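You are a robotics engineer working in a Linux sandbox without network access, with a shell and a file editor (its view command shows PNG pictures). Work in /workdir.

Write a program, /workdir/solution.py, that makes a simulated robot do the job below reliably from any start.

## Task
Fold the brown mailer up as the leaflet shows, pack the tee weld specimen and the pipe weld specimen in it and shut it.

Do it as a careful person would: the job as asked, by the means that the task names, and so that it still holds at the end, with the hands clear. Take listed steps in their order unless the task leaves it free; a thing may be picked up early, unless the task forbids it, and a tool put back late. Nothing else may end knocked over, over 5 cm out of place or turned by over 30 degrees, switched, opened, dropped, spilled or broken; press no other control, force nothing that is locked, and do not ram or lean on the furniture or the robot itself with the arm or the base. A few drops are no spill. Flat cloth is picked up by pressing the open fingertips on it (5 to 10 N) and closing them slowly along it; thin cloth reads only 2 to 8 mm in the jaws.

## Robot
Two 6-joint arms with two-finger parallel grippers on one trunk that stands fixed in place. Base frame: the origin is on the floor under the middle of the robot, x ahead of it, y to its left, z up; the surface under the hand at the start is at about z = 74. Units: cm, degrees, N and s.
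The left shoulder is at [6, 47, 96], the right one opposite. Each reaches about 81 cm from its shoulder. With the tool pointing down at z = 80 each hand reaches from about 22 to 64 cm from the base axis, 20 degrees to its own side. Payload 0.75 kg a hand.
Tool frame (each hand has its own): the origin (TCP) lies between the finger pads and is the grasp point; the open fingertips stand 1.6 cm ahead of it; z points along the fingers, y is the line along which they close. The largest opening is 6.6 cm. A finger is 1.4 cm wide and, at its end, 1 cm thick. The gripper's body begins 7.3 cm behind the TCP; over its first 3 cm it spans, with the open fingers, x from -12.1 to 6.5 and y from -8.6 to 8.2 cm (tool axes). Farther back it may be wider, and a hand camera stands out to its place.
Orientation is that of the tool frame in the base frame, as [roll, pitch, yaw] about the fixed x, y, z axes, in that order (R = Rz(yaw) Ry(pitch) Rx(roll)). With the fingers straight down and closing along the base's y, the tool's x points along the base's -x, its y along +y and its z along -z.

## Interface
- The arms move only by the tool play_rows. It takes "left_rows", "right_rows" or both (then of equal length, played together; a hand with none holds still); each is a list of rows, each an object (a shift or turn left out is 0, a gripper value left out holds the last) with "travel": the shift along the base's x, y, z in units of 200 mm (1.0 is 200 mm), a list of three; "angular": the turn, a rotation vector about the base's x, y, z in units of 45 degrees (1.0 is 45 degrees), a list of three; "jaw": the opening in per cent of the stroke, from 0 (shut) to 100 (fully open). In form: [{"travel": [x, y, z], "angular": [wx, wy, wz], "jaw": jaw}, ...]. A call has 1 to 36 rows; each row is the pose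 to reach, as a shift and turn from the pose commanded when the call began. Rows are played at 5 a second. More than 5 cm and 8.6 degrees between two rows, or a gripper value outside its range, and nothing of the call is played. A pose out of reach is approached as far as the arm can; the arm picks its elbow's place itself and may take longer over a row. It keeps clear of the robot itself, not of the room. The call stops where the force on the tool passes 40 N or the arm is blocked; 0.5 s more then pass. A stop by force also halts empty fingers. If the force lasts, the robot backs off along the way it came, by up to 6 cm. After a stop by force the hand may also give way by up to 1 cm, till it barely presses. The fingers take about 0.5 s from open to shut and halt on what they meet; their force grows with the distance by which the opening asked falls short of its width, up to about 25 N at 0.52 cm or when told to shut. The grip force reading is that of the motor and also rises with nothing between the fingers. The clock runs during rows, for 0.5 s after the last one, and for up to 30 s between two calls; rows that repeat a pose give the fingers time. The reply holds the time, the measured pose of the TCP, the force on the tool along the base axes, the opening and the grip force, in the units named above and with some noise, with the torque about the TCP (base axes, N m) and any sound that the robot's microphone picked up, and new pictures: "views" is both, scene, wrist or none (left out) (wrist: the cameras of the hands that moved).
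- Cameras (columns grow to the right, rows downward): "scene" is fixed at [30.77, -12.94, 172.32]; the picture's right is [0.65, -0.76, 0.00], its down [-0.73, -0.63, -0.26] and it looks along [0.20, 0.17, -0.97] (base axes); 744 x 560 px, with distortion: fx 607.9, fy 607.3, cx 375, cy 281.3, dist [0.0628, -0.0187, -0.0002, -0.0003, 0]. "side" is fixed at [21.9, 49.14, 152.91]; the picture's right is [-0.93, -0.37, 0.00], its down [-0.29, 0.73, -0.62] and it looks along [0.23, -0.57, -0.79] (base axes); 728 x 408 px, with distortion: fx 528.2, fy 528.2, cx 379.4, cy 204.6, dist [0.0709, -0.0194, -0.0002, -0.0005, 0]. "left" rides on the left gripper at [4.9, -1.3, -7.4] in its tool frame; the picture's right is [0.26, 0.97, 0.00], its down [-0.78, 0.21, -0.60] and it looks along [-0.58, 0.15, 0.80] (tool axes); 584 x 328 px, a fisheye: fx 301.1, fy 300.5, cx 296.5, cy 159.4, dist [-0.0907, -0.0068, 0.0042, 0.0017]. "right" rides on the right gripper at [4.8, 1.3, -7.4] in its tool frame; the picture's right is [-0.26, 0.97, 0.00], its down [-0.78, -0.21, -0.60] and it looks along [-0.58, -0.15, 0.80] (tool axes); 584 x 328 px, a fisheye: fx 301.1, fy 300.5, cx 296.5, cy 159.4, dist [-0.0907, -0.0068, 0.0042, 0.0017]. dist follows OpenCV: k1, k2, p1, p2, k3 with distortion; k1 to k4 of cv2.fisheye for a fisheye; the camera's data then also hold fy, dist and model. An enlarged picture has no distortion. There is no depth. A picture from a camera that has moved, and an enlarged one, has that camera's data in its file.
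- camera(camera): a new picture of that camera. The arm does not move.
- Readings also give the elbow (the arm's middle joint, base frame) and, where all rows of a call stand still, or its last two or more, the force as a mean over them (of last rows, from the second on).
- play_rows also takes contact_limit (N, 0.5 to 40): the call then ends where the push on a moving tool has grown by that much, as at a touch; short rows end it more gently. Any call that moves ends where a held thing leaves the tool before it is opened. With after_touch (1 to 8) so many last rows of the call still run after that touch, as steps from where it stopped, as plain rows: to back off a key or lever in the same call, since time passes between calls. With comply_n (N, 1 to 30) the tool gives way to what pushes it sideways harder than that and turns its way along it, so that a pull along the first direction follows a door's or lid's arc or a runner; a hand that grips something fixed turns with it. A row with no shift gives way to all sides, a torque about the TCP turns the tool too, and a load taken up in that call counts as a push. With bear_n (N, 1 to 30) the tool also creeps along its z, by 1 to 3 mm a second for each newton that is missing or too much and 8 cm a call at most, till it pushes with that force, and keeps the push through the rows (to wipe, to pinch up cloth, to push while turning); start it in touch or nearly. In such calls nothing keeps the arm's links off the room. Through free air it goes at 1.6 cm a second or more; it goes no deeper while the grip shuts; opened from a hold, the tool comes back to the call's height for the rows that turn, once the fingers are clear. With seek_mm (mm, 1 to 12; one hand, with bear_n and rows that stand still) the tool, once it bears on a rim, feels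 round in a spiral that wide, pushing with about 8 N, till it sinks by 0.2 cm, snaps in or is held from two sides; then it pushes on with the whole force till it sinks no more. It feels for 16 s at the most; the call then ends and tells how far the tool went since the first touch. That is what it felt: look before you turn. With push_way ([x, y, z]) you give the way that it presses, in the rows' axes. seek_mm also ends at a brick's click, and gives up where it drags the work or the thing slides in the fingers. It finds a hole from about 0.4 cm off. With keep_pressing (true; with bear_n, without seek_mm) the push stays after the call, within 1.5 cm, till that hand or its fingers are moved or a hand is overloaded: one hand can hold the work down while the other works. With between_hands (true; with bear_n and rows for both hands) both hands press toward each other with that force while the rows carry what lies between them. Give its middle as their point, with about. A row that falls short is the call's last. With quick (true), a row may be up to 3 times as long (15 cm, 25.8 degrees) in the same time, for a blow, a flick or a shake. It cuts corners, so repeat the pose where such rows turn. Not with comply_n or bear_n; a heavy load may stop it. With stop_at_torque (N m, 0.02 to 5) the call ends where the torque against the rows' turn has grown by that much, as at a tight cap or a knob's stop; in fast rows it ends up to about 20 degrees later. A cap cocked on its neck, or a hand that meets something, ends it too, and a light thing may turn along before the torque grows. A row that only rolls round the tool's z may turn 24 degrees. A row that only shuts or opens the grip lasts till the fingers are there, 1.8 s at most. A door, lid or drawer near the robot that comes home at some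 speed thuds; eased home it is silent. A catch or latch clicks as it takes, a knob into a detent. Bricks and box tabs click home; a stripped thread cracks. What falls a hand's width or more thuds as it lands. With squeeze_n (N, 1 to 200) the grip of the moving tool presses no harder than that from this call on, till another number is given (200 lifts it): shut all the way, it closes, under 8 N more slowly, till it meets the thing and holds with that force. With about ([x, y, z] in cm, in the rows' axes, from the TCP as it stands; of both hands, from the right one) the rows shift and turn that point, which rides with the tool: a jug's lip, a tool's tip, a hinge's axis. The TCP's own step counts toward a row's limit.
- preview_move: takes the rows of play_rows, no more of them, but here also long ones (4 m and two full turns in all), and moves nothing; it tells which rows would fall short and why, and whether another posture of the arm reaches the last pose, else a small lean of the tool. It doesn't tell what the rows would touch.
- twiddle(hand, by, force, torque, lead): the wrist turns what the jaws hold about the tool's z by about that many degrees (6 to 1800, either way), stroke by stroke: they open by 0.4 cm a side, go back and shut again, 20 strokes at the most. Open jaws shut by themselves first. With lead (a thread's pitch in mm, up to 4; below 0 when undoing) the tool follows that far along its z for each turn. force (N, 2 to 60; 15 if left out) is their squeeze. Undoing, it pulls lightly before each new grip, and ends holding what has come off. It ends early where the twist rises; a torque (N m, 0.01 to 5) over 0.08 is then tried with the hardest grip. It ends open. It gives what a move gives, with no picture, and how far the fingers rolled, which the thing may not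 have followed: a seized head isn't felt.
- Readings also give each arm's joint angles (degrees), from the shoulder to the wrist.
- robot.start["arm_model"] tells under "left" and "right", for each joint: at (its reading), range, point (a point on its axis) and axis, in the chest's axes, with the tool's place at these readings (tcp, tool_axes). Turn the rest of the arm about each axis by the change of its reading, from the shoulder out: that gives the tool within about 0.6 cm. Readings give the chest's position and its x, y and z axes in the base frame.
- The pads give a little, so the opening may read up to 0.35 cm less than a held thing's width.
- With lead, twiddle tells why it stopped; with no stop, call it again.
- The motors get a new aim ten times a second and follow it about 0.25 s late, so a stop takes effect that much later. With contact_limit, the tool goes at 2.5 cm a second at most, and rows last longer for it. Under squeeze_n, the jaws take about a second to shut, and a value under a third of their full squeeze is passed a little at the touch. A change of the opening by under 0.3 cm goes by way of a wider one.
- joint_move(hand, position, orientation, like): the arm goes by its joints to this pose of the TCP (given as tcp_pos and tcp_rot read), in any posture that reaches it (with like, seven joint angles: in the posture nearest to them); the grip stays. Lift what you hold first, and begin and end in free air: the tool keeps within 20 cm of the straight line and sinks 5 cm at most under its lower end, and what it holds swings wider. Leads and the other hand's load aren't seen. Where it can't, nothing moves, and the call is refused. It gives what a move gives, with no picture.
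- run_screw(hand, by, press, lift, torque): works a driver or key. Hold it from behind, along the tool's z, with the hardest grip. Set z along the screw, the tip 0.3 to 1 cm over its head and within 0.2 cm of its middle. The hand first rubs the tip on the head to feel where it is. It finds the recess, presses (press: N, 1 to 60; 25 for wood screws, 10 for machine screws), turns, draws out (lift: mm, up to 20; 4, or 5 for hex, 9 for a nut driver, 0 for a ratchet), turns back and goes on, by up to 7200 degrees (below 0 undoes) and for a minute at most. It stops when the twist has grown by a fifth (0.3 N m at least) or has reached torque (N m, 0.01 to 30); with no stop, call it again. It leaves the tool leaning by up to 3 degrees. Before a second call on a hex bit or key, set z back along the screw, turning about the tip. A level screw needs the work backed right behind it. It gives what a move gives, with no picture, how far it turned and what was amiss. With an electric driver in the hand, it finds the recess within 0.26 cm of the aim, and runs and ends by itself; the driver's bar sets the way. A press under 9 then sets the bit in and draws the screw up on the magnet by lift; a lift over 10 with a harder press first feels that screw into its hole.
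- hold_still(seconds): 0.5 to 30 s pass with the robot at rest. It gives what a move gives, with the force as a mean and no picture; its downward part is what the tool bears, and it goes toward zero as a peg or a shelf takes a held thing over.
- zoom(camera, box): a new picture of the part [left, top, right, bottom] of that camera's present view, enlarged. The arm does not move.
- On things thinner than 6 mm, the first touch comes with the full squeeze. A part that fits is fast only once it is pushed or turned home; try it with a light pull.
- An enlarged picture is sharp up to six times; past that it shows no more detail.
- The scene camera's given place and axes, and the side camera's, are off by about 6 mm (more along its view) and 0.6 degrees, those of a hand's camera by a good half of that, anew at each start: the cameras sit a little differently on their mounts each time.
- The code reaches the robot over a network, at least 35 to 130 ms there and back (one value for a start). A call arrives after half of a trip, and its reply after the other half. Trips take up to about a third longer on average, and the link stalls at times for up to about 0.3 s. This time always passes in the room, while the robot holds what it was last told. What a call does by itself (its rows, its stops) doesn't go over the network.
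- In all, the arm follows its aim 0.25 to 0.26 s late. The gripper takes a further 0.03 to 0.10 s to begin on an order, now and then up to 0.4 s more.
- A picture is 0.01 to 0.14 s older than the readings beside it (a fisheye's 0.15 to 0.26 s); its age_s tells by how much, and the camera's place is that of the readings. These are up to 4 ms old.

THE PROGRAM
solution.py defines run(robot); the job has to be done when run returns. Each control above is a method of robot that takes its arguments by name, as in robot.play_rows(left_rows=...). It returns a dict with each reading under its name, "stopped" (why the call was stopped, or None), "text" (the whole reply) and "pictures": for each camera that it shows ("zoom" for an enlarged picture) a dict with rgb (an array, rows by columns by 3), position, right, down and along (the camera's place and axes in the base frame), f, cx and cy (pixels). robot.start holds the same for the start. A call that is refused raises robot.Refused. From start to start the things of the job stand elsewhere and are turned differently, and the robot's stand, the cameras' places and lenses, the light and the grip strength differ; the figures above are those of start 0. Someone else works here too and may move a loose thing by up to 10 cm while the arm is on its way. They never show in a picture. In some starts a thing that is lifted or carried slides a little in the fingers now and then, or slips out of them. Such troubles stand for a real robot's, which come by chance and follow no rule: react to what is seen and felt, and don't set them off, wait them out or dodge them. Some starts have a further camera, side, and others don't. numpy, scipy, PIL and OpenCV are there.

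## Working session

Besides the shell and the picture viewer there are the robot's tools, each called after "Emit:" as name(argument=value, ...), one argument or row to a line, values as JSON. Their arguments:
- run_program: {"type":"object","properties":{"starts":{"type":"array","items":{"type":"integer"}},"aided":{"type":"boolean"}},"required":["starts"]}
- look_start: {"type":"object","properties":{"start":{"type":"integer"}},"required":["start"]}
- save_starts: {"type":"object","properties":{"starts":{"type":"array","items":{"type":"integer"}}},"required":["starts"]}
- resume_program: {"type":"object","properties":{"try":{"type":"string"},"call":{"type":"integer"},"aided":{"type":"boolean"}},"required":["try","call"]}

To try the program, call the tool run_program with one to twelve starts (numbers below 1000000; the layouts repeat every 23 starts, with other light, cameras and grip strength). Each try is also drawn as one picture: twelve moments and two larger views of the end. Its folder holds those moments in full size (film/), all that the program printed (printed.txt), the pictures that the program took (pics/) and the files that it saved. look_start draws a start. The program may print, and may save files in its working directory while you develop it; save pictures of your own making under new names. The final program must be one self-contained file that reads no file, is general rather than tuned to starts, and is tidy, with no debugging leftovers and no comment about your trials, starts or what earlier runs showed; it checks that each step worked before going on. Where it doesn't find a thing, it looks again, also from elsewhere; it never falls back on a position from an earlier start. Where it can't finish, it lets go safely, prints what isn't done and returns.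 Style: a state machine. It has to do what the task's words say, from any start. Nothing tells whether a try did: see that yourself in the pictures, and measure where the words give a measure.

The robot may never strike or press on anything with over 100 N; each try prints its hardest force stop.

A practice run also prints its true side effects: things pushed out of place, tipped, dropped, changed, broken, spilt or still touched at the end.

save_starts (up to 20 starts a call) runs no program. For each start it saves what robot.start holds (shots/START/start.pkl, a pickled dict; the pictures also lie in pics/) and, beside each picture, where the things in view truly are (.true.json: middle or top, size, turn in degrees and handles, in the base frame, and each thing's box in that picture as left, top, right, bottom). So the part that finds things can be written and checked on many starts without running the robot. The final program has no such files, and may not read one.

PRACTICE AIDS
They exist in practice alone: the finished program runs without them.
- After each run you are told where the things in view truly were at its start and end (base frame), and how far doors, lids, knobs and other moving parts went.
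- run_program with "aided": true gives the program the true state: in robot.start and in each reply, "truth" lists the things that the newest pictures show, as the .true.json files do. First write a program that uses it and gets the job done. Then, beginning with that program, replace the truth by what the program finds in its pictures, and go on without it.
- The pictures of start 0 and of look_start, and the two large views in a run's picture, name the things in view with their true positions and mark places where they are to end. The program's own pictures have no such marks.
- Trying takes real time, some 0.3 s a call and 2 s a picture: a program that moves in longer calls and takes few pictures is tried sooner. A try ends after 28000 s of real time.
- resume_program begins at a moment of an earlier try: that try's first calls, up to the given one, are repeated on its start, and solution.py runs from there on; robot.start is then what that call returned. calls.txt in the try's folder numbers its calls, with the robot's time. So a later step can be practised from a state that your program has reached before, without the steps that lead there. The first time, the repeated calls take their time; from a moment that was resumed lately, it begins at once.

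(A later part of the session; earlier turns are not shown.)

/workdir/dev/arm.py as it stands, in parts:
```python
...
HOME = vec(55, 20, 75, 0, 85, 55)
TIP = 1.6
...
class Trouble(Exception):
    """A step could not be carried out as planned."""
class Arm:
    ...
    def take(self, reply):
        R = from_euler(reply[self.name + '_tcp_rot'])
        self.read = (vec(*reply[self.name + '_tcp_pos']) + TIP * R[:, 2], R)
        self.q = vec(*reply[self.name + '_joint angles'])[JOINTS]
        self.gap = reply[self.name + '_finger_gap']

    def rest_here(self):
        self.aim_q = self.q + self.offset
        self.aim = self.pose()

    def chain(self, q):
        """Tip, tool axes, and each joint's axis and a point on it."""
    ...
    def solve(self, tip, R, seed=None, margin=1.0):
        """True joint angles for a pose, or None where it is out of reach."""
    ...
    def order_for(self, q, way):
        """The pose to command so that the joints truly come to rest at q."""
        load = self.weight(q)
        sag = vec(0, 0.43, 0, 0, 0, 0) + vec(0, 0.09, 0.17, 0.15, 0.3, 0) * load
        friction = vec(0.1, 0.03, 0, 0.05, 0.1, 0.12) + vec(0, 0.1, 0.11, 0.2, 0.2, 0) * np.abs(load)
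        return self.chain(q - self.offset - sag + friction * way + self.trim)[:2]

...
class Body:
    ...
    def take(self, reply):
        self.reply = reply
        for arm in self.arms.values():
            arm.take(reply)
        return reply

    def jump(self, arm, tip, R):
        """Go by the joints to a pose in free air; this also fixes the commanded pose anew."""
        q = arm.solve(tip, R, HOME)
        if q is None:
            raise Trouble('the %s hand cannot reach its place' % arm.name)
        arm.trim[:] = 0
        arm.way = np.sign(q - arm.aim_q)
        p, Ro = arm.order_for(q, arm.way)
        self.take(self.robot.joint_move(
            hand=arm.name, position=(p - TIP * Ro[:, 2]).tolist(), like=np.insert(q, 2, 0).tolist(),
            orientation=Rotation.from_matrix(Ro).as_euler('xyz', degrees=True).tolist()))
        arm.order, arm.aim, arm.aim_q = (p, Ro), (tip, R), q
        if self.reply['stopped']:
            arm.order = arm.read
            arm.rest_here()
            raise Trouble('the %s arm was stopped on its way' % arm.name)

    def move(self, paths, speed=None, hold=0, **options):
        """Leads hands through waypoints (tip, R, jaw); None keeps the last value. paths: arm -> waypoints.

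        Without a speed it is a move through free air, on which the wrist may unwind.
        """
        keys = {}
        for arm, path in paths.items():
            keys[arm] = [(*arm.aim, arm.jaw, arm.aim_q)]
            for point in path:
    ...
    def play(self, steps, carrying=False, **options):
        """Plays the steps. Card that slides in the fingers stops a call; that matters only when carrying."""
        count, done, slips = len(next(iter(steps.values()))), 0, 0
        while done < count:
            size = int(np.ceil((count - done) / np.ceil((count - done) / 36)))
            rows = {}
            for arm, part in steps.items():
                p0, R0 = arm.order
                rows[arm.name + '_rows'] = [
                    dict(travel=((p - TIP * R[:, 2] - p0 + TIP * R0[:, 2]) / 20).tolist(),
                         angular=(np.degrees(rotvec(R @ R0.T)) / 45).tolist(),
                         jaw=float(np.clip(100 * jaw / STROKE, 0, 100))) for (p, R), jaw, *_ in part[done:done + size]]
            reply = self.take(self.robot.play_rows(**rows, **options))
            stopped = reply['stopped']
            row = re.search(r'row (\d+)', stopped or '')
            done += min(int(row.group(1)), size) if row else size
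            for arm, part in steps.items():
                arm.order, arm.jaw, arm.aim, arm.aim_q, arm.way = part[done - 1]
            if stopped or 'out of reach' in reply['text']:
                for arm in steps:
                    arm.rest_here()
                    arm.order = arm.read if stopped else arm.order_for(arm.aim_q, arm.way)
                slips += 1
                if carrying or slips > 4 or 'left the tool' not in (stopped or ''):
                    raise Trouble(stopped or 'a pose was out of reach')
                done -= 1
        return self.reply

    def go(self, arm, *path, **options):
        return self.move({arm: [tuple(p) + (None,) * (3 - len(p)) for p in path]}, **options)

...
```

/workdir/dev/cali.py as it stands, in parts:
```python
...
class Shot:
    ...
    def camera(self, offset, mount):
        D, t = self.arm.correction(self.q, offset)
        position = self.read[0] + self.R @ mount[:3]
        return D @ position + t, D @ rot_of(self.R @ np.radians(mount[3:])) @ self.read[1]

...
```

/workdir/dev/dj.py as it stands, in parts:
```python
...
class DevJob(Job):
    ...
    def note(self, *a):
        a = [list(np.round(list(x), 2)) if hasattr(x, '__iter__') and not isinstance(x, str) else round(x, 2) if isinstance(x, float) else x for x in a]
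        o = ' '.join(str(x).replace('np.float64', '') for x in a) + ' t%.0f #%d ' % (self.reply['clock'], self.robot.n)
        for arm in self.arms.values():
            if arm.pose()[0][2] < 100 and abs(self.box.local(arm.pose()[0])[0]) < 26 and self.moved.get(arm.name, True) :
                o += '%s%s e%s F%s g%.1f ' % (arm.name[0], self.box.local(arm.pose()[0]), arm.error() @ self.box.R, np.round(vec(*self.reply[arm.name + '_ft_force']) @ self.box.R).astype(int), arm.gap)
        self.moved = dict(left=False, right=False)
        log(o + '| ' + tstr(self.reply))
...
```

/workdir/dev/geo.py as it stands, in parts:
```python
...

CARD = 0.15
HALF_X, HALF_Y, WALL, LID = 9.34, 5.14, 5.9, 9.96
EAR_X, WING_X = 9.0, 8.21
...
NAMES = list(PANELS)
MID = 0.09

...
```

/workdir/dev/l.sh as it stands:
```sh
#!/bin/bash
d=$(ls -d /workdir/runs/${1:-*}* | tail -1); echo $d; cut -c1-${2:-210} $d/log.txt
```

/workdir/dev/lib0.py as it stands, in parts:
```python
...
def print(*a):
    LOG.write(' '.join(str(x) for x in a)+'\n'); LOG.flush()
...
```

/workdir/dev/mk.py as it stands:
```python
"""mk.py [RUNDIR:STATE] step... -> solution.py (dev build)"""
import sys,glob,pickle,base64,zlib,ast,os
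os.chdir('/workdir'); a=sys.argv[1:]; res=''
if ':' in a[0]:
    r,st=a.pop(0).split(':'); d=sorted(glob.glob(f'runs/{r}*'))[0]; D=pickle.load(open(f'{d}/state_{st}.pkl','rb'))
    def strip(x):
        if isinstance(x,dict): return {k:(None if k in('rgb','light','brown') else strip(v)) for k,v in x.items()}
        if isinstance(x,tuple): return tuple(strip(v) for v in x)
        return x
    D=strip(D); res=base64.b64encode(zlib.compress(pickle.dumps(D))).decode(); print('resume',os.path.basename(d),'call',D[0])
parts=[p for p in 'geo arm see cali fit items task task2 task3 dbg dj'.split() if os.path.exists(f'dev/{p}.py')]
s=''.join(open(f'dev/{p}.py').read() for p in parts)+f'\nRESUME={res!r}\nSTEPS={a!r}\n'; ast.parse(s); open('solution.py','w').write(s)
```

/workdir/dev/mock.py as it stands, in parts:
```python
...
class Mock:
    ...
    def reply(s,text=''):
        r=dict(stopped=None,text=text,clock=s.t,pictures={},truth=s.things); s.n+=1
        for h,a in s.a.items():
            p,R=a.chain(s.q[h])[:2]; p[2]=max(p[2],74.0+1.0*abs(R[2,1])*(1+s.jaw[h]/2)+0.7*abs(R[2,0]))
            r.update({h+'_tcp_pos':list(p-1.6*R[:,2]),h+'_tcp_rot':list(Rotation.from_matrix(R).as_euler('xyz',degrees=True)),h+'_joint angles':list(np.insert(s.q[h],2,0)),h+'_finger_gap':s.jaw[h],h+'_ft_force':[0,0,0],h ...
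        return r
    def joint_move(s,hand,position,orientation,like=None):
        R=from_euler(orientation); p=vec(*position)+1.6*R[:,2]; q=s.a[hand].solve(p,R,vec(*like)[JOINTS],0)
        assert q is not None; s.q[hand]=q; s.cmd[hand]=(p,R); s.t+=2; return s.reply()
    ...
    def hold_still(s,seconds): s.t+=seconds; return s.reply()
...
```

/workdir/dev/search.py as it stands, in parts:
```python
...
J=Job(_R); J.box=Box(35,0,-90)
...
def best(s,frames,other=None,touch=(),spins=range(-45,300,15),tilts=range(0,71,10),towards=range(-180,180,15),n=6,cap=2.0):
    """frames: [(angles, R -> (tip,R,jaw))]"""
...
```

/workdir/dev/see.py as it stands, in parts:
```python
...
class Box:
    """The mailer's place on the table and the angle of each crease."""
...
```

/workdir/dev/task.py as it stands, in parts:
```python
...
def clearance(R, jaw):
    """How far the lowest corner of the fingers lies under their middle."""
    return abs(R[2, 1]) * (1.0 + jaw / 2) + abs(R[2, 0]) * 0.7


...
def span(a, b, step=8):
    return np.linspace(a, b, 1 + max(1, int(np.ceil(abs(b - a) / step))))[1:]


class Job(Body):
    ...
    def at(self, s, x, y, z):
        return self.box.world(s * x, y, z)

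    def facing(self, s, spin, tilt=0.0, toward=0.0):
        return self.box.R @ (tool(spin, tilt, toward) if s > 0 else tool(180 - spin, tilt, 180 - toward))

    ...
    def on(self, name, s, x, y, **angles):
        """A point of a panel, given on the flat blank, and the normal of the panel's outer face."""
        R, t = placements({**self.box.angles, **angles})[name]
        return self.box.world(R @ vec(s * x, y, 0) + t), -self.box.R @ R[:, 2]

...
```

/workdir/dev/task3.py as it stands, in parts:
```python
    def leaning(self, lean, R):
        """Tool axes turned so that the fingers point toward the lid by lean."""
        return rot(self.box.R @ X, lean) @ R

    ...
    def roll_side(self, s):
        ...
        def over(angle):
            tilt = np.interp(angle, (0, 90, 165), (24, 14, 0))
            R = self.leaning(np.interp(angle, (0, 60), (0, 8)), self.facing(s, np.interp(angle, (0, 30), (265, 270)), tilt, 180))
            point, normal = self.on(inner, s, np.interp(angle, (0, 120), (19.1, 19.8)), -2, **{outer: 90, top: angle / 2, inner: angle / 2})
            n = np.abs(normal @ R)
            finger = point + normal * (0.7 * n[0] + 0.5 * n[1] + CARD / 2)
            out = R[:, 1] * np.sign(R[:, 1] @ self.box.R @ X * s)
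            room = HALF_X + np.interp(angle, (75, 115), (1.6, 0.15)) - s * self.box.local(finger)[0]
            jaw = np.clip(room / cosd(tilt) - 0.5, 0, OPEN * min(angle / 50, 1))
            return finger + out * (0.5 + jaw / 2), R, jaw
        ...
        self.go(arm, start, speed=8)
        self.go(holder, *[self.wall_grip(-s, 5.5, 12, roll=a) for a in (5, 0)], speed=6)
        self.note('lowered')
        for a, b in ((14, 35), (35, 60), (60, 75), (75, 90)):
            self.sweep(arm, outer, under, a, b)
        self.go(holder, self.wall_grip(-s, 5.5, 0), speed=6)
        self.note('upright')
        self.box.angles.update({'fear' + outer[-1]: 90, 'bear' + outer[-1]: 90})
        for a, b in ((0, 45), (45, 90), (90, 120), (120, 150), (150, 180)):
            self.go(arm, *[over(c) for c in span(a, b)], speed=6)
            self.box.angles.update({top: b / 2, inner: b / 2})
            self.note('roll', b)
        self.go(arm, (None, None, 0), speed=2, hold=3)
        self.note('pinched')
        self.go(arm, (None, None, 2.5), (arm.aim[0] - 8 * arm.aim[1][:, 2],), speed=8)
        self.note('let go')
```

Emit:
resume_program(
  try="035_start14",
  call=231,
  aided=true,
)

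```text
start 14: the program ran to its end; ended at 504 s after 23 calls; force stops 0; side effects: none; picture: runs/036_start14/film.png
truly, at the start (base frame, cm): brown mailer middle [36.5, -0.2, 74.1], turned -88.0 degrees; tee weld specimen middle [54.1, -17.2, 74.8], turned -37.0 degrees; brown mailer inside top [36.9, -0.1, 74.3], turned -88.0 degrees; pipe weld specimen middle [53.1, 17.1, 74.8], turned 166.0 degrees; brown mailer left outer wall middle [36.0, 12.1, 74.1], turned to -0.0 degrees (shut 90.0, open 0.0); brown mailer left wall top middle [35.9, 15.4, 74.1], turned to -0.0 degrees (shut 90.0, open 0.0); brown mailer left back ear middle [44.0, 11.4, 74.1], turned to 0.0 degrees (shut 90.0, open 0.0); brown mailer left inner wall middle [35.8, 18.6, 74.1], turned to -0.0 degrees (shut 90.0, open 0.0); brown mailer left front ear middle [28.1, 10.8, 74.1], turned to -0.0 degrees (shut 90.0, open 0.0); brown mailer left lid wing middle [52.2, 10.8, 74.1], turned to 0.0 degrees (shut 90.0, open 0.0); brown mailer back wall middle [44.6, 0.2, 74.1], turned to -0.0 degrees (shut 90.0, open 0.0); brown mailer front wall middle [28.5, -0.5, 74.1], turned to -0.0 degrees (shut 90.0, open 0.0); brown mailer right front ear middle [29.0, -11.7, 74.1], turned to -0.0 degrees (shut 90.0, open 0.0); brown mailer right wall top middle [37.1, -15.7, 74.1], turned to -0.0 degrees (shut 90.0, open 0.0); brown mailer right inner wall middle [37.3, -18.9, 74.1], turned to -0.0 degrees (shut 90.0, open 0.0); brown mailer lid middle [52.6, 0.5, 74.1], turned to -0.0 degrees (shut 90.0, open 0.0)
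truly, at the end (base frame, cm): brown mailer middle [37.2, 0.3, 74.1], turned -90.0 degrees; tee weld specimen middle [54.1, -17.2, 74.8], turned -37.0 degrees; brown mailer inside top [37.6, 0.3, 74.3], turned -90.0 degrees; pipe weld specimen middle [53.1, 17.1, 74.8], turned 166.0 degrees; brown mailer left wall top middle [37.1, 13.5, 79.0], turned to 36.1 degrees (shut 90.0, open 0.0); brown mailer left inner wall middle [37.1, 11.0, 80.6], turned to 67.5 degrees (shut 90.0, open 0.0); brown mailer left lid wing middle [44.6, 10.7, 84.8], turned to 0.4 degrees (shut 90.0, open 0.0); brown mailer right lid wing middle [44.6, -10.0, 84.8], turned to 2.8 degrees (shut 90.0, open 0.0); brown mailer right inner wall middle [37.2, -18.4, 74.3], turned to 0.0 degrees (shut 90.0, open 0.0); brown mailer right front ear middle [33.9, -9.2, 77.1], turned to 75.0 degrees (shut 90.0, open 0.0); brown mailer right wall top middle [37.2, -15.3, 74.2], turned to 0.6 degrees (shut 90.0, open 0.0); brown mailer left outer wall middle [37.1, 11.6, 76.4], turned to 49.7 degrees (shut 90.0, open 0.0); brown mailer left front ear middle [33.9, 9.6, 77.2], turned to 81.7 degrees (shut 90.0, open 0.0); brown mailer right back ear middle [41.1, -9.9, 77.3], turned to 55.1 degrees (shut 90.0, open 0.0); brown mailer left back ear middle [40.8, 9.9, 77.4], turned to 76.0 degrees (shut 90.0, open 0.0); brown mailer right outer wall middle [37.2, -12.0, 74.2], turned to 0.7 degrees (shut 90.0, open 0.0)
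truly, parts that move: brown mailer left outer wall turns from 90 (shut) to 0 (open) degrees: -0 at the start, -0 to 90.4 on the way, 49.7 at the end; brown mailer left wall top turns from 90 (shut) to 0 (open) degrees: -0 at the start, -0.6 to 70.6 on the way, 36.1 at the end; brown mailer left back ear turns from 90 (shut) to 0 (open) degrees: 0 at the start, 0 to 92 on the way, 76 at the end; brown mailer left inner wall turns from 90 (shut) to 0 (open) degrees: -0 at the start, -0 to 121.4 on the way, 67.5 at the end; brown mailer left front ear turns from 90 (shut) to 0 (open) degrees: -0 at the start, -0 to 90 on the way, 81.7 at the end; brown mailer left lid wing turns from 90 (shut) to 0 (open) degrees: 0 at the start, 0 to 0.5 on the way, 0.4 at the end; brown mailer back wall turns from 90 (shut) to 0 (open) degrees: -0 at the start, -0 to 84.7 on the way, 77.6 at the end; brown mailer front wall turns from 90 (shut) to 0 (open) degrees: -0 at the start, -0 to 90.9 on the way, 84.7 at the end
```

```bash
cd /workdir && dev/l.sh "" 260 | sed 's/fearR=7. bearR=55//; s/wingR=3//' | tail -n +9
```

```text
roll 45 t481 #241 l[-9.19 -1.57  8.74] e[-0.04  0.35  0.22] F[-9 -5  3] g3.8 | (37.2, 0.2, 74.2, -90.0, 0) front=90 back=75  fearL=90 bearL=90 outerL=90 topL=27 innerL=13
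roll 90 t483 #242 l[-8.02 -1.56  6.23] e[-0.01  0.34  0.2 ] F[-9 -6  4] g4.9 | (37.2, 0.2, 74.1, -90.0, 0) front=90 back=76  fearL=89 bearL=92 outerL=90 topL=61 innerL=25
roll 120 t485 #243 l[-7.48 -1.62  4.59] e[0.08 0.33 0.18] F[-8 -6  6] g4.0 | (37.2, 0.2, 74.1, -90.0, 0) front=90 back=76  fearL=89 bearL=90 outerL=88 topL=71 innerL=48
!! #244 stopped in row 4 (left hand): the held thing left the tool; the commanded pose is now the measured one [] 
 {'left_ft_force': [4.0, -5.8, 0.2], 'left_torque': [0.24, 0.17, 0.04], 'left_gripper_force': 0.7, 'left_joint angles': [54.3, 36.2, 0.0, 90.6, -8.9, 48.7, -120.5], 'right_ft_force': [-1.7, -2.5, -0.3], 'right_torque': [0.23, -0.22, -0.01], 'right_gripper_forc
roll 150 t488 #245 l[-7.97 -1.61  3.35] e[0.16 0.38 0.39] F[-2 -1  1] g2.8 | (37.2, 0.2, 74.2, -90.0, 0) front=90 back=76  fearL=89 bearL=89 outerL=88 topL=61 innerL=88
roll 180 t490 #246 l[-8.57 -1.5   3.34] e[0.47 0.5  1.27] F[10  7 -3] g1.1 | (37.3, 0.1, 74.2, -90.0, 1) front=91 back=76  fearL=90 bearL=90 outerL=90 topL=58 innerL=114
pinched t492 #247 l[-8.68 -1.51  3.37] e[0.37 0.49 1.3 ] F[ 2  1 -4] g0.9 | (37.3, 0.1, 74.2, -90.0, 1) front=91 back=77  fearL=90 bearL=90 outerL=90 topL=57 innerL=121
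let go t495 #248 l[-8.63 -2.69 10.94] e[0.42 0.43 0.95] F[ 1  1 -7] g2.5 | (37.1, 0.4, 74.2, -90.0, 1) front=90 back=78  fearL=86 bearL=76 outerL=50 topL=36 innerL=68
== done roll_side_-1 call 248 t 494.7
wall left t497 #249 r[ 5.68 -5.34 14.32] e[ 0.18 -0.01  0.24] F[-8  5 -3] g4.0 | (37.2, 0.3, 74.1, -90.0, 0) front=85 back=78 fearR=75  fearL=82 bearL=76 outerL=50 topL=36 innerL=68
== done leave_wall_1_5.5 call 249 t 497.2
LOOK #254 (37.2, 0.3, 74.1, -90.0, 0) front=85 back=78   fearL=82 bearL=76 outerL=50 topL=36 innerL=68
== done look call 254 t 504.1
```

```bash
cd /workdir && python3 - <<'E'
s=open('dev/arm.py').read()
a=s.index("            if stopped or 'out of reach' in reply['text']:"); b=s.index("        return self.reply\n\n    def go")
s=s[:a]+'''            if stopped or 'out of reach' in reply['text']:
                for arm in steps:
                    self.recover(arm)
                slips += 1
                if carrying or slips > 4 or 'left the tool' not in (stopped or ''):
                    raise Trouble(stopped or 'a pose was out of reach')
                done -= 1
'''+s[b:]
a=s.index("    def jump("); b=s.index("    def move(")
s=s[:a]+'''    def send(self, arm, q):
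        """Sends an arm to joint angles; this also fixes the commanded pose anew."""
        arm.trim[:] = 0
        p, R = arm.order = arm.order_for(q, arm.way)
        arm.aim_q, tip = q, arm.chain(q)
        arm.aim = (tip[0] + arm.lift * Z, tip[1])
        self.take(self.robot.joint_move(
            hand=arm.name, position=(p - TIP * R[:, 2]).tolist(), like=np.insert(q - arm.offset, 2, 0).tolist(),
            orientation=Rotation.from_matrix(R).as_euler('xyz', degrees=True).tolist()))

    def recover(self, arm):
        """After a stop, tells an arm to stay where it is."""
        arm.way = np.zeros(6)
        try:
            self.send(arm, arm.q + arm.offset)
        except self.robot.Refused:
            arm.order = arm.read
            arm.rest_here()

    def jump(self, arm, tip, R):
        """Goes by the joints to a pose in free air."""
        q = arm.solve(tip, R, HOME)
        if q is None:
            raise Trouble('the %s hand cannot reach its place' % arm.name)
        arm.way = np.sign(q - arm.aim_q)
        self.send(arm, q)
        if self.reply['stopped']:
            self.recover(arm)
            raise Trouble('the %s arm was stopped on its way' % arm.name)

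'''+s[b:]
open('dev/arm.py','w').write(s)
s=open('dev/task3.py').read()
a=s.index("        self.go(arm, (None, None, 0), speed=2, hold=3)"); b=s.index("        self.go(arm, (None, None, 2.5)")
s=s[:a]+'''        self.go(arm, (None, None, 0), speed=2, hold=3, squeeze_n=10)
        self.note('pinched')
        for k in range(4):
            self.go(arm, (arm.aim[0] - 0.35 * Z,), speed=2, hold=1)
            self.note('down')
        self.go(arm, (arm.aim[0] + 0.7 * Z, None, 2.5), speed=3, squeeze_n=200)
        self.note('opened')
'''+s[b:]
s=s.replace("np.interp(angle, (0, 120), (19.1, 19.8))","np.interp(angle, (0, 120, 180), (19.1, 19.6, 19.1))")
open('dev/task3.py','w').write(s)
E
python3 dev/mk.py 035:hold_wall_1_5.5 "roll_side(-1)" "leave_wall(1,5.5)" look && python3 dev/mock.py 14 >/dev/null && tail -1 w/mock/log.txt | cut -c1-200
```

```text
resume 035_start14 call 231
== done look call 258 t 41.0
```

Emit:
resume_program(
  try="035_start14",
  call=231,
  aided=true,
)

```text
start 14: the program ran to its end; ended at 510 s after 29 calls; force stops 0; side effects: none; picture: runs/037_start14/film.png
truly, at the start (base frame, cm): brown mailer middle [36.5, -0.2, 74.1], turned -88.0 degrees; tee weld specimen middle [54.1, -17.2, 74.8], turned -37.0 degrees; brown mailer inside top [36.9, -0.1, 74.3], turned -88.0 degrees; pipe weld specimen middle [53.1, 17.1, 74.8], turned 166.0 degrees; brown mailer left outer wall middle [36.0, 12.1, 74.1], turned to -0.0 degrees (shut 90.0, open 0.0); brown mailer left wall top middle [35.9, 15.4, 74.1], turned to -0.0 degrees (shut 90.0, open 0.0); brown mailer left back ear middle [44.0, 11.4, 74.1], turned to 0.0 degrees (shut 90.0, open 0.0); brown mailer left inner wall middle [35.8, 18.6, 74.1], turned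 to -0.0 degrees (shut 90.0, open 0.0); brown mailer left front ear middle [28.1, 10.8, 74.1], turned to -0.0 degrees (shut 90.0, open 0.0); brown mailer left lid wing middle [52.2, 10.8, 74.1], turned to 0.0 degrees (shut 90.0, open 0.0); brown mailer back wall middle [44.6, 0.2, 74.1], turned to -0.0 degrees (shut 90.0, open 0.0); brown mailer front wall middle [28.5, -0.5, 74.1], turned to -0.0 degrees (shut 90.0, open 0.0); brown mailer right front ear middle [29.0, -11.7, 74.1], turned to -0.0 degrees (shut 90.0, open 0.0); brown mailer right wall top middle [37.1, -15.7, 74.1], turned to -0.0 degrees (shut 90.0, open 0.0); brown mailer right inner wall middle [37.3, -18.9, 74.1], turned to -0.0 degrees (shut 90.0, open 0.0); brown mailer lid middle [52.6, 0.5, 74.1], turned to -0.0 degrees (shut 90.0, open 0.0)
truly, at the end (base frame, cm): brown mailer middle [37.1, 0.4, 74.1], turned -90.0 degrees; tee weld specimen middle [54.1, -17.2, 74.8], turned -37.0 degrees; brown mailer inside top [37.5, 0.4, 74.3], turned -90.0 degrees; pipe weld specimen middle [53.1, 17.1, 74.8], turned 166.0 degrees; brown mailer left wall top middle [37.0, 13.6, 79.0], turned to 36.1 degrees (shut 90.0, open 0.0); brown mailer left inner wall middle [37.0, 11.0, 80.6], turned to 68.4 degrees (shut 90.0, open 0.0); brown mailer left lid wing middle [44.3, 10.8, 84.9], turned to 0.4 degrees (shut 90.0, open 0.0); brown mailer right lid wing middle [44.4, -9.9, 84.9], turned to 2.8 degrees (shut 90.0, open 0.0); brown mailer right inner wall middle [37.2, -18.4, 74.3], turned to 0.1 degrees (shut 90.0, open 0.0); brown mailer left outer wall middle [37.0, 11.7, 76.4], turned to 49.9 degrees (shut 90.0, open 0.0); brown mailer left front ear middle [33.9, 9.7, 77.2], turned to 81.7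 degrees (shut 90.0, open 0.0); brown mailer right front ear middle [33.9, -9.2, 77.1], turned to 75.0 degrees (shut 90.0, open 0.0); brown mailer right wall top middle [37.2, -15.2, 74.2], turned to 0.6 degrees (shut 90.0, open 0.0); brown mailer left back ear middle [40.6, 9.9, 77.3], turned to 76.7 degrees (shut 90.0, open 0.0); brown mailer right back ear middle [41.1, -9.8, 77.3], turned to 55.1 degrees (shut 90.0, open 0.0); brown mailer right outer wall middle [37.2, -11.9, 74.2], turned to 0.8 degrees (shut 90.0, open 0.0)
truly, parts that move: brown mailer left outer wall turns from 90 (shut) to 0 (open) degrees: -0 at the start, -0 to 90.4 on the way, 49.9 at the end; brown mailer left wall top turns from 90 (shut) to 0 (open) degrees: -0 at the start, -0.6 to 70.6 on the way, 36.1 at the end; brown mailer left back ear turns from 90 (shut) to 0 (open) degrees: 0 at the start, 0 to 94 on the way, 76.7 at the end; brown mailer left inner wall turns from 90 (shut) to 0 (open) degrees: -0 at the start, -0 to 120.7 on the way, 68.4 at the end; brown mailer left front ear turns from 90 (shut) to 0 (open) degrees: -0 at the start, -0 to 90 on the way, 81.7 at the end; brown mailer left lid wing turns from 90 (shut) to 0 (open) degrees: 0 at the start, 0 to 0.4 on the way, 0.4 at the end; brown mailer back wall turns from 90 (shut) to 0 (open) degrees: -0 at the start, -0 to 84.3 on the way, 78.4 at the end; brown mailer front wall turns from 90 (shut) to 0 (open) degrees: -0 at the start, -0 to 90.1 on the way, 84.7 at the end
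```

```bash
cd /workdir && dev/l.sh "" 260 | sed 's/fearR=7. bearR=55//; s/wingR=3//' | tail -n +9
```

```text
roll 45 t481 #241 l[-9.22 -1.59  8.66] e[-0.04  0.32  0.19] F[-8 -4  6] g3.7 | (37.2, 0.3, 74.1, -90.0, 0) front=90 back=75  fearL=90 bearL=90 outerL=90 topL=27 innerL=13
roll 90 t483 #242 l[-8.06 -1.55  6.25] e[0.02 0.36 0.2 ] F[-7 -4  4] g4.8 | (37.2, 0.2, 74.1, -90.0, 0) front=90 back=76  fearL=89 bearL=93 outerL=90 topL=61 innerL=25
roll 120 t485 #243 l[-7.6  -1.62  4.73] e[0.06 0.33 0.21] F[-9 -4  4] g3.8 | (37.2, 0.3, 74.1, -90.0, 0) front=90 back=76  fearL=89 bearL=90 outerL=88 topL=71 innerL=48
!! #244 stopped in row 4 (left hand): the held thing left the tool; the commanded pose is now the measured one [] 
 {'left_ft_force': [4.9, -7.6, 1.7], 'left_torque': [0.22, 0.16, 0.06], 'left_gripper_force': 2.7, 'left_joint angles': [54.3, 35.8, 0.0, 90.5, -9.2, 49.6, -120.2], 'right_ft_force': [-1.4, -2.6, 0.2], 'right_torque': [0.37, -0.2, 0.0], 'right_gripper_force': 
roll 150 t488 #246 l[-8.04 -1.47  3.81] e[0.19 0.52 0.46] F[0 1 7] g2.5 | (37.3, 0.2, 74.2, -90.0, 0) front=90 back=76  fearL=90 bearL=93 outerL=90 topL=62 innerL=86
roll 180 t490 #247 l[-8.67 -1.49  3.69] e[0.38 0.51 0.92] F[7 6 3] g1.1 | (37.3, 0.2, 74.1, -90.0, 0) front=90 back=77  fearL=90 bearL=90 outerL=90 topL=59 innerL=113
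pinched t492 #248 l[-8.65 -1.51  3.71] e[0.4  0.49 0.94] F[5 4 1] g1.3 | (37.2, 0.2, 74.1, -90.0, 0) front=90 back=77  fearL=89 bearL=89 outerL=90 topL=58 innerL=112
down t493 #249 l[-8.66 -1.49  3.66] e[0.39 0.51 1.24] F[-8 -4 18] g1.3 | (37.2, 0.2, 74.2, -90.0, 0) front=90 back=77  fearL=90 bearL=90 outerL=90 topL=58 innerL=112
down t494 #250 l[-8.67 -1.45  3.32] e[0.38 0.55 1.25] F[-6 -3 17] g1.3 | (37.2, 0.2, 74.2, -90.0, 0) front=90 back=78  fearL=90 bearL=90 outerL=90 topL=58 innerL=114
down t495 #251 l[-8.67 -1.49  2.81] e[0.37 0.51 1.09] F[-3 -2 16] g1.2 | (37.2, 0.2, 74.2, -90.0, 0) front=90 back=78  fearL=90 bearL=90 outerL=90 topL=59 innerL=115
down t497 #252 l[-8.8  -1.51  2.04] e[0.24 0.49 0.67] F[-3 -2 11] g0.9 | (37.2, 0.2, 74.2, -90.0, 0) front=90 back=78  fearL=90 bearL=90 outerL=90 topL=58 innerL=121
opened t498 #253 l[-8.83 -1.88  2.07] e[0.22 0.12 0.  ] F[ 4  3 -8] g2.6 | (37.0, 0.4, 74.2, -90.0, 0) front=90 back=78  fearL=90 bearL=89 outerL=90 topL=51 innerL=116
let go t500 #254 l[-9.05 -2.98  9.94] e[-0.    0.13 -0.06] F[ 1  1 -6] g2.6 | (37.1, 0.4, 74.2, -90.0, 0) front=90 back=78  fearL=86 bearL=77 outerL=50 topL=36 innerL=68
== done roll_side_-1 call 254 t 499.8
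wall left t502 #255 r[ 5.51 -5.28 14.48] e[0.01 0.05 0.4 ] F[-12   5  -3] g4.0 | (37.1, 0.4, 74.1, -90.0, 0) front=85 back=78 fearR=75  fearL=82 bearL=77 outerL=50 topL=36 innerL=68
== done leave_wall_1_5.5 call 255 t 502.3
LOOK #260 (37.1, 0.4, 74.1, -90.0, 0) front=85 back=78   fearL=82 bearL=77 outerL=50 topL=36 innerL=68
== done look call 260 t 509.3
```

```bash
cd /workdir && cat > solution.py <<'E'
import cv2, numpy as np
def run(robot):
    r = robot.hold_still(seconds=0.5)
    print([ (t['name'][13:], t.get('now'), t['centre']) for t in robot.camera(camera='left')['truth'] if 'left' in t['name']])
    ims=[]
    for c in ('left','right'):
        p = robot.camera(camera=c)['pictures'][c]; ims.append(cv2.resize(p['rgb'],None,fx=2,fy=2,interpolation=cv2.INTER_CUBIC))
    cv2.imwrite('close.png', np.concatenate(ims)[...,::-1])
E
```

```text
(no output)
```

Emit:
resume_program(
  try="037_start14",
  call=252,
  aided=true,
)

```text
start 14: the program ran to its end; ended at 498 s after 4 calls; force stops 0; side effects: lab box front is still touched; lab box left side is still touched; lab box left inner is still touched; picture: runs/038_start14/film.png
truly, at the start (base frame, cm): brown mailer middle [36.5, -0.2, 74.1], turned -88.0 degrees; tee weld specimen middle [54.1, -17.2, 74.8], turned -37.0 degrees; brown mailer inside top [36.9, -0.1, 74.3], turned -88.0 degrees; pipe weld specimen middle [53.1, 17.1, 74.8], turned 166.0 degrees; brown mailer left outer wall middle [36.0, 12.1, 74.1], turned to -0.0 degrees (shut 90.0, open 0.0); brown mailer left wall top middle [35.9, 15.4, 74.1], turned to -0.0 degrees (shut 90.0, open 0.0); brown mailer left back ear middle [44.0, 11.4, 74.1], turned to 0.0 degrees (shut 90.0, open 0.0); brown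 mailer left inner wall middle [35.8, 18.6, 74.1], turned to -0.0 degrees (shut 90.0, open 0.0); brown mailer left front ear middle [28.1, 10.8, 74.1], turned to -0.0 degrees (shut 90.0, open 0.0); brown mailer left lid wing middle [52.2, 10.8, 74.1], turned to 0.0 degrees (shut 90.0, open 0.0); brown mailer back wall middle [44.6, 0.2, 74.1], turned to -0.0 degrees (shut 90.0, open 0.0); brown mailer front wall middle [28.5, -0.5, 74.1], turned to -0.0 degrees (shut 90.0, open 0.0); brown mailer right front ear middle [29.0, -11.7, 74.1], turned to -0.0 degrees (shut 90.0, open 0.0); brown mailer right wall top middle [37.1, -15.7, 74.1], turned to -0.0 degrees (shut 90.0, open 0.0); brown mailer right inner wall middle [37.3, -18.9, 74.1], turned to -0.0 degrees (shut 90.0, open 0.0); brown mailer lid middle [52.6, 0.5, 74.1], turned to -0.0 degrees (shut 90.0, open 0.0)
truly, at the end (base frame, cm): brown mailer middle [37.3, 0.2, 74.2], turned -90.0 degrees; tee weld specimen middle [54.1, -17.2, 74.8], turned -37.0 degrees; brown mailer inside top [37.7, 0.2, 74.3], turned -90.0 degrees; pipe weld specimen middle [53.1, 17.1, 74.8], turned 166.0 degrees; brown mailer left front ear middle [34.5, 9.2, 77.0], turned to 90.0 degrees (shut 90.0, open 0.0); brown mailer left inner wall middle [37.4, 8.8, 77.5], turned to 120.8 degrees (shut 90.0, open 0.0); brown mailer left outer wall middle [37.4, 9.5, 77.1], turned to 90.4 degrees (shut 90.0, open 0.0); brown mailer left wall top middle [37.4, 9.2, 80.2], turned to 57.6 degrees (shut 90.0, open 0.0); brown mailer right front ear middle [34.3, -9.4, 77.0], turned to 75.0 degrees (shut 90.0, open 0.0); brown mailer left back ear middle [40.9, 9.2, 77.3], turned to 90.0 degrees (shut 90.0, open 0.0); brown mailer front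 wall middle [32.2, 0.2, 77.1], turned to 90.1 degrees (shut 90.0, open 0.0); brown mailer right outer wall middle [37.3, -12.1, 74.2], turned to 0.8 degrees (shut 90.0, open 0.0); brown mailer right back ear middle [41.2, -10.1, 77.3], turned to 55.1 degrees (shut 90.0, open 0.0); brown mailer right wall top middle [37.3, -15.4, 74.3], turned to 0.6 degrees (shut 90.0, open 0.0); brown mailer left lid wing middle [44.6, 10.5, 84.9], turned to 0.4 degrees (shut 90.0, open 0.0); brown mailer back wall middle [43.1, 0.2, 77.1], turned to 78.5 degrees (shut 90.0, open 0.0)
truly, parts that move: brown mailer left outer wall turns from 90 (shut) to 0 (open) degrees: -0 at the start, -0 to 90.4 on the way, 90.4 at the end; brown mailer left wall top turns from 90 (shut) to 0 (open) degrees: -0 at the start, -0.6 to 70.6 on the way, 57.6 at the end; brown mailer left back ear turns from 90 (shut) to 0 (open) degrees: 0 at the start, 0 to 92.6 on the way, 90 at the end; brown mailer left inner wall turns from 90 (shut) to 0 (open) degrees: -0 at the start, -0 to 121.7 on the way, 120.8 at the end; brown mailer left front ear turns from 90 (shut) to 0 (open) degrees: -0 at the start, -0 to 90 on the way, 90 at the end; brown mailer left lid wing turns from 90 (shut) to 0 (open) degrees: 0 at the start, 0 to 0.4 on the way, 0.4 at the end; brown mailer back wall turns from 90 (shut) to 0 (open) degrees: -0 at the start, -0 to 84.3 on the way, 78.5 at the end; brown mailer front wall turns from 90 (shut) to 0 (open) degrees: -0 at the start, -0 to 90.1 on the way, 90.1 at the end
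[('left front ear', 90.0, [34.5, 9.2, 77.0]), ('left inner wall', 120.9, [37.4, 8.8, 77.5]), ('left outer wall', 90.4, [37.4, 9.5, 77.1]), ('left wall top', 57.4, [37.4, 9.2, 80.2]), ('left back ear', 90.0, [40.9, 9.2, 77.3]), ('left lid wing', 0.4, [44.6, 10.5, 84.9])]
```

View /workdir/runs/038_start14/close.png

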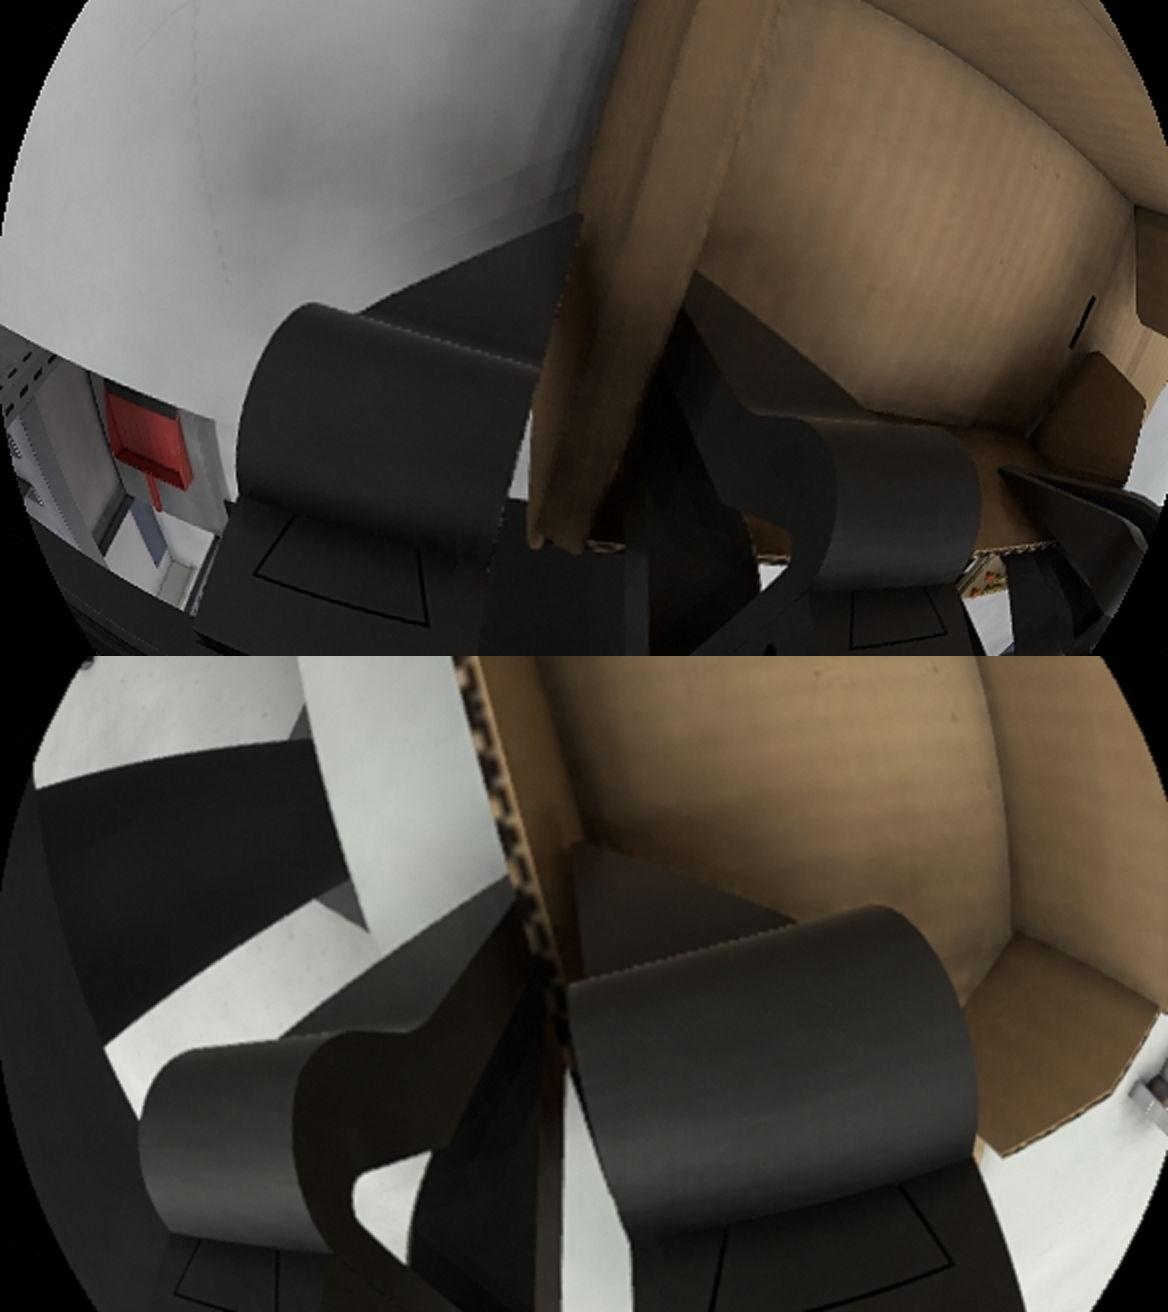

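```bash
cd /workdir && python3 - <<'E'
s=open('dev/task3.py').read()
s=s.replace("np.interp(angle, (0, 120, 180), (19.1, 19.6, 19.1))","np.interp(angle, (0, 60, 180), (19.1, 19.0, 21.0))")
s=s.replace("((0, 45), (45, 90), (90, 120), (120, 150), (150, 180))","((0, 45), (45, 85), (85, 172))")
s=s.replace("self.go(arm, *[over(c) for c in span(a, b)], speed=6)","self.go(arm, *[over(c) for c in span(a, b, 4)], speed=6)")
s=s.replace("np.interp(angle, (75, 115), (1.6, 0.15))","np.interp(angle, (75, 120, 160, 180), (1.6, 0.5, 0.4, 0.1))")
a=s.index("        self.go(arm, (None, None, 0), speed=2, hold=3"); b=s.index("        self.go(arm, (None, None, 2.5)")
s=s[:a]+'''        self.go(arm, over(180), speed=2, hold=2)
        self.note('home')
        self.go(arm, (None, None, 0), speed=2, hold=3)
        self.note('pinched')
'''+s[b:]
open('dev/task3.py','w').write(s)
E
python3 dev/mk.py 035:hold_wall_1_5.5 "roll_side(-1)" && python3 dev/mock.py 14 >/dev/null && tail -1 w/mock/log.txt | cut -c1-200
```

```text
resume 035_start14 call 231
== done roll_side_-1 call 246 t 32.1
```

Emit:
resume_program(
  try="035_start14",
  call=231,
  aided=true,
)

```text
start 14: the program ran to its end; ended at 499 s after 17 calls; force stops 0; side effects: lab box front is still touched; picture: runs/039_start14/film.png
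truly, at the start (base frame, cm): brown mailer middle [36.5, -0.2, 74.1], turned -88.0 degrees; tee weld specimen middle [54.1, -17.2, 74.8], turned -37.0 degrees; brown mailer inside top [36.9, -0.1, 74.3], turned -88.0 degrees; pipe weld specimen middle [53.1, 17.1, 74.8], turned 166.0 degrees; brown mailer left outer wall middle [36.0, 12.1, 74.1], turned to -0.0 degrees (shut 90.0, open 0.0); brown mailer left wall top middle [35.9, 15.4, 74.1], turned to -0.0 degrees (shut 90.0, open 0.0); brown mailer left back ear middle [44.0, 11.4, 74.1], turned to 0.0 degrees (shut 90.0, open 0.0); brown mailer left inner wall middle [35.8, 18.6, 74.1], turned to -0.0 degrees (shut 90.0, open 0.0); brown mailer left front ear middle [28.1, 10.8, 74.1], turned to -0.0 degrees (shut 90.0, open 0.0); brown mailer left lid wing middle [52.2, 10.8, 74.1], turned to 0.0 degrees (shut 90.0, open 0.0); brown mailer back wall middle [44.6, 0.2, 74.1], turned to -0.0 degrees (shut 90.0, open 0.0); brown mailer front wall middle [28.5, -0.5, 74.1], turned to -0.0 degrees (shut 90.0, open 0.0); brown mailer right front ear middle [29.0, -11.7, 74.1], turned to -0.0 degrees (shut 90.0, open 0.0); brown mailer right wall top middle [37.1, -15.7, 74.1], turned to -0.0 degrees (shut 90.0, open 0.0); brown mailer right inner wall middle [37.3, -18.9, 74.1], turned to -0.0 degrees (shut 90.0, open 0.0); brown mailer lid middle [52.6, 0.5, 74.1], turned to -0.0 degrees (shut 90.0, open 0.0)
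truly, at the end (base frame, cm): brown mailer middle [37.2, 0.4, 74.3], turned -90.0 degrees; tee weld specimen middle [54.1, -17.2, 74.8], turned -37.0 degrees; brown mailer inside top [37.6, 0.4, 74.4], turned -90.0 degrees; pipe weld specimen middle [53.1, 17.1, 74.8], turned 166.0 degrees; brown mailer right front ear middle [34.3, -9.2, 77.0], turned to 75.0 degrees (shut 90.0, open 0.0); brown mailer left inner wall middle [37.2, 10.8, 80.8], turned to 70.0 degrees (shut 90.0, open 0.0); brown mailer front wall middle [32.1, 0.4, 77.2], turned to 90.1 degrees (shut 90.0, open 0.0); brown mailer left wall top middle [37.2, 13.5, 79.4], turned to 36.6 degrees (shut 90.0, open 0.0); brown mailer left front ear middle [34.3, 9.5, 77.2], turned to 86.3 degrees (shut 90.0, open 0.0); brown mailer left outer wall middle [37.2, 11.6, 76.7], turned to 50.5 degrees (shut 90.0, open 0.0); brown mailer right outer wall middle [37.3, -11.9, 74.2], turned to 0.8 degrees (shut 90.0, open 0.0); brown mailer left back ear middle [40.8, 9.9, 77.6], turned to 76.6 degrees (shut 90.0, open 0.0); brown mailer right back ear middle [41.2, -9.9, 77.3], turned to 55.1 degrees (shut 90.0, open 0.0); brown mailer left lid wing middle [44.5, 10.7, 85.1], turned to 0.4 degrees (shut 90.0, open 0.0); brown mailer right wall top middle [37.3, -15.2, 74.2], turned to 0.4 degrees (shut 90.0, open 0.0); brown mailer back wall middle [43.0, 0.4, 77.2], turned to 78.0 degrees (shut 90.0, open 0.0)
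truly, parts that move: brown mailer left outer wall turns from 90 (shut) to 0 (open) degrees: -0 at the start, -0 to 90.4 on the way, 50.5 at the end; brown mailer left wall top turns from 90 (shut) to 0 (open) degrees: -0 at the start, -0.6 to 65.1 on the way, 36.6 at the end; brown mailer left back ear turns from 90 (shut) to 0 (open) degrees: 0 at the start, 0 to 94 on the way, 76.6 at the end; brown mailer left inner wall turns from 90 (shut) to 0 (open) degrees: -0 at the start, -0 to 121.7 on the way, 70 at the end; brown mailer left front ear turns from 90 (shut) to 0 (open) degrees: -0 at the start, -0 to 90 on the way, 86.3 at the end; brown mailer left lid wing turns from 90 (shut) to 0 (open) degrees: 0 at the start, 0 to 0.5 on the way, 0.4 at the end; brown mailer back wall turns from 90 (shut) to 0 (open) degrees: -0 at the start, -0 to 84.3 on the way, 78 at the end; brown mailer front wall turns from 90 (shut) to 0 (open) degrees: -0 at the start, -0 to 90.1 on the way, 90.1 at the end
```

```bash
cd /workdir && dev/l.sh "" 260 | sed 's/fearR=7. bearR=55//; s/wingR=3//' | tail -n +9
```

```text
roll 45 t482 #241 l[-9.34 -1.56  8.53] e[-0.08  0.36  0.21] F[-7 -5  5] g3.6 | (37.3, 0.2, 74.1, -90.0, 0) front=90 back=75  fearL=90 bearL=90 outerL=90 topL=26 innerL=13
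roll 85 t485 #242 l[-8.31 -1.55  6.51] e[-0.02  0.35  0.23] F[-7 -4  4] g5.0 | (37.3, 0.2, 74.1, -90.0, 0) front=90 back=76  fearL=90 bearL=94 outerL=90 topL=65 innerL=14
!! #243 stopped in row 22 (left hand): the held thing left the tool; the commanded pose is now the measured one [] 
 {'left_ft_force': [-1.8, 0.8, -0.6], 'left_torque': [-0.48, -0.26, -0.12], 'left_gripper_force': 6.4, 'left_joint angles': [55.0, 38.6, 0.0, 89.6, -11.4, 50.2, -118.3], 'right_ft_force': [-3.3, -3.8, 0.0], 'right_torque': [0.34, -0.26, 0.01], 'right_gripper_f
roll 172 t493 #245 l[-8.4  -1.79  1.83] e[0.34 0.21 0.65] F[ 1  0 11] g1.8 | (37.4, 0.2, 74.2, -90.0, 0) front=90 back=77  fearL=90 bearL=89 outerL=90 topL=56 innerL=113
home t495 #246 l[-8.71 -1.68  1.56] e[0.32 0.32 0.69] F[-3 -3 11] g0.9 | (37.4, 0.1, 74.2, -90.0, 0) front=90 back=77  fearL=90 bearL=90 outerL=90 topL=57 innerL=122
pinched t497 #247 l[-8.72 -1.68  1.55] e[0.31 0.32 0.68] F[-3 -2 11] g0.9 | (37.4, 0.1, 74.2, -90.0, 0) front=90 back=78  fearL=90 bearL=90 outerL=90 topL=57 innerL=122
let go t499 #248 l[-9.02 -3.    8.84] e[0.   0.11 0.04] F[-1  2 -6] g2.5 | (37.2, 0.4, 74.3, -90.0, 1) front=90 back=78  fearL=86 bearL=77 outerL=50 topL=37 innerL=70
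== done roll_side_-1 call 248 t 498.6
```

```bash
cd /workdir
sed -i 's/^CARD = 0.15/CARD = 0.3/; s/^MID = 0.09/MID = CARD \/ 2/' dev/geo.py && grep -n "CARD" dev/{see,cali,task,task2,task3}.py | cut -c1-170
cat > w/s1.py <<'E'
exec(open('/workdir/dev/search.py').read())
J.box=Box(36.5,0,-90); J.box.angles.update(front=88,back=80,bearR=78,fearR=80,outerR=50,topR=5,innerR=5,bearL=90,fearL=90,outerL=90,topL=60,innerL=118)
hold=(J.at(-1,9,-2,1.5),J.leaning(8,J.facing(-1,270,0,180)),0.9)
def Q(back):
    def f(R):
        p,n=J.on('bearR',1,EAR_X+3.2,HALF_Y+4.95,back=back); return p+clearance(R,0)*Z,R,0
    return ({'back':back},f)
best(1,[Q(74),Q(82),Q(92)],hold,('bearR',),spins=range(-105,300,15),tilts=(10,20,30,40),towards=range(60,166,15),n=12,cap=4)
E
time python3 w/s1.py
```

```text
dev/task.py:18:    return point + normal * (0.7 * n[0] + (1.0 + jaw / 2) * n[1] + CARD / 2), R, jaw
dev/task.py:86:    def press(self, spots, depth=0.65, level=CARD):
dev/task3.py:64:            finger = point + normal * (0.7 * n[0] + 0.5 * n[1] + CARD / 2)
  1.6 fis/lid@2 spin -30 tilt 30 toward 90 q2 32 q5 40 q6 -153
  1.3 rai/lid@2 spin -30 tilt 30 toward 75 q2 36 q5 51 q6 -157
  1.2 rai/tuck@2 spin -15 tilt 30 toward 90 q2 32 q5 40 q6 -168
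  1.2 bul/innerR@0 spin -30 tilt 40 toward 90 q2 32 q5 41 q6 -133
  1.2 rai/innerR@0 spin 45 tilt 40 toward 90 q2 32 q5 41 q6 152
  1.1 bul/innerR@0 spin -15 tilt 40 toward 90 q2 32 q5 41 q6 -148
  1.1 bul/innerR@0 spin 0 tilt 40 toward 90 q2 33 q5 41 q6 -163
  1.0 fis/wingR@2 spin -90 tilt 20 toward 120 q2 30 q5 31 q6 -120
  1.0 fis/wingR@2 spin 270 tilt 20 toward 120 q2 30 q5 31 q6 -120
  1.0 bul/wingR@2 spin 90 tilt 20 toward 135 q2 29 q5 29 q6 50
  1.0 bul/innerR@0 spin -45 tilt 30 toward 105 q2 29 q5 29 q6 -137
  1.0 bul/innerR@0 spin -30 tilt 30 toward 105 q2 29 q5 29 q6 -152
real	0m16.817s
user	0m11.531s
sys	0m0.377s
```

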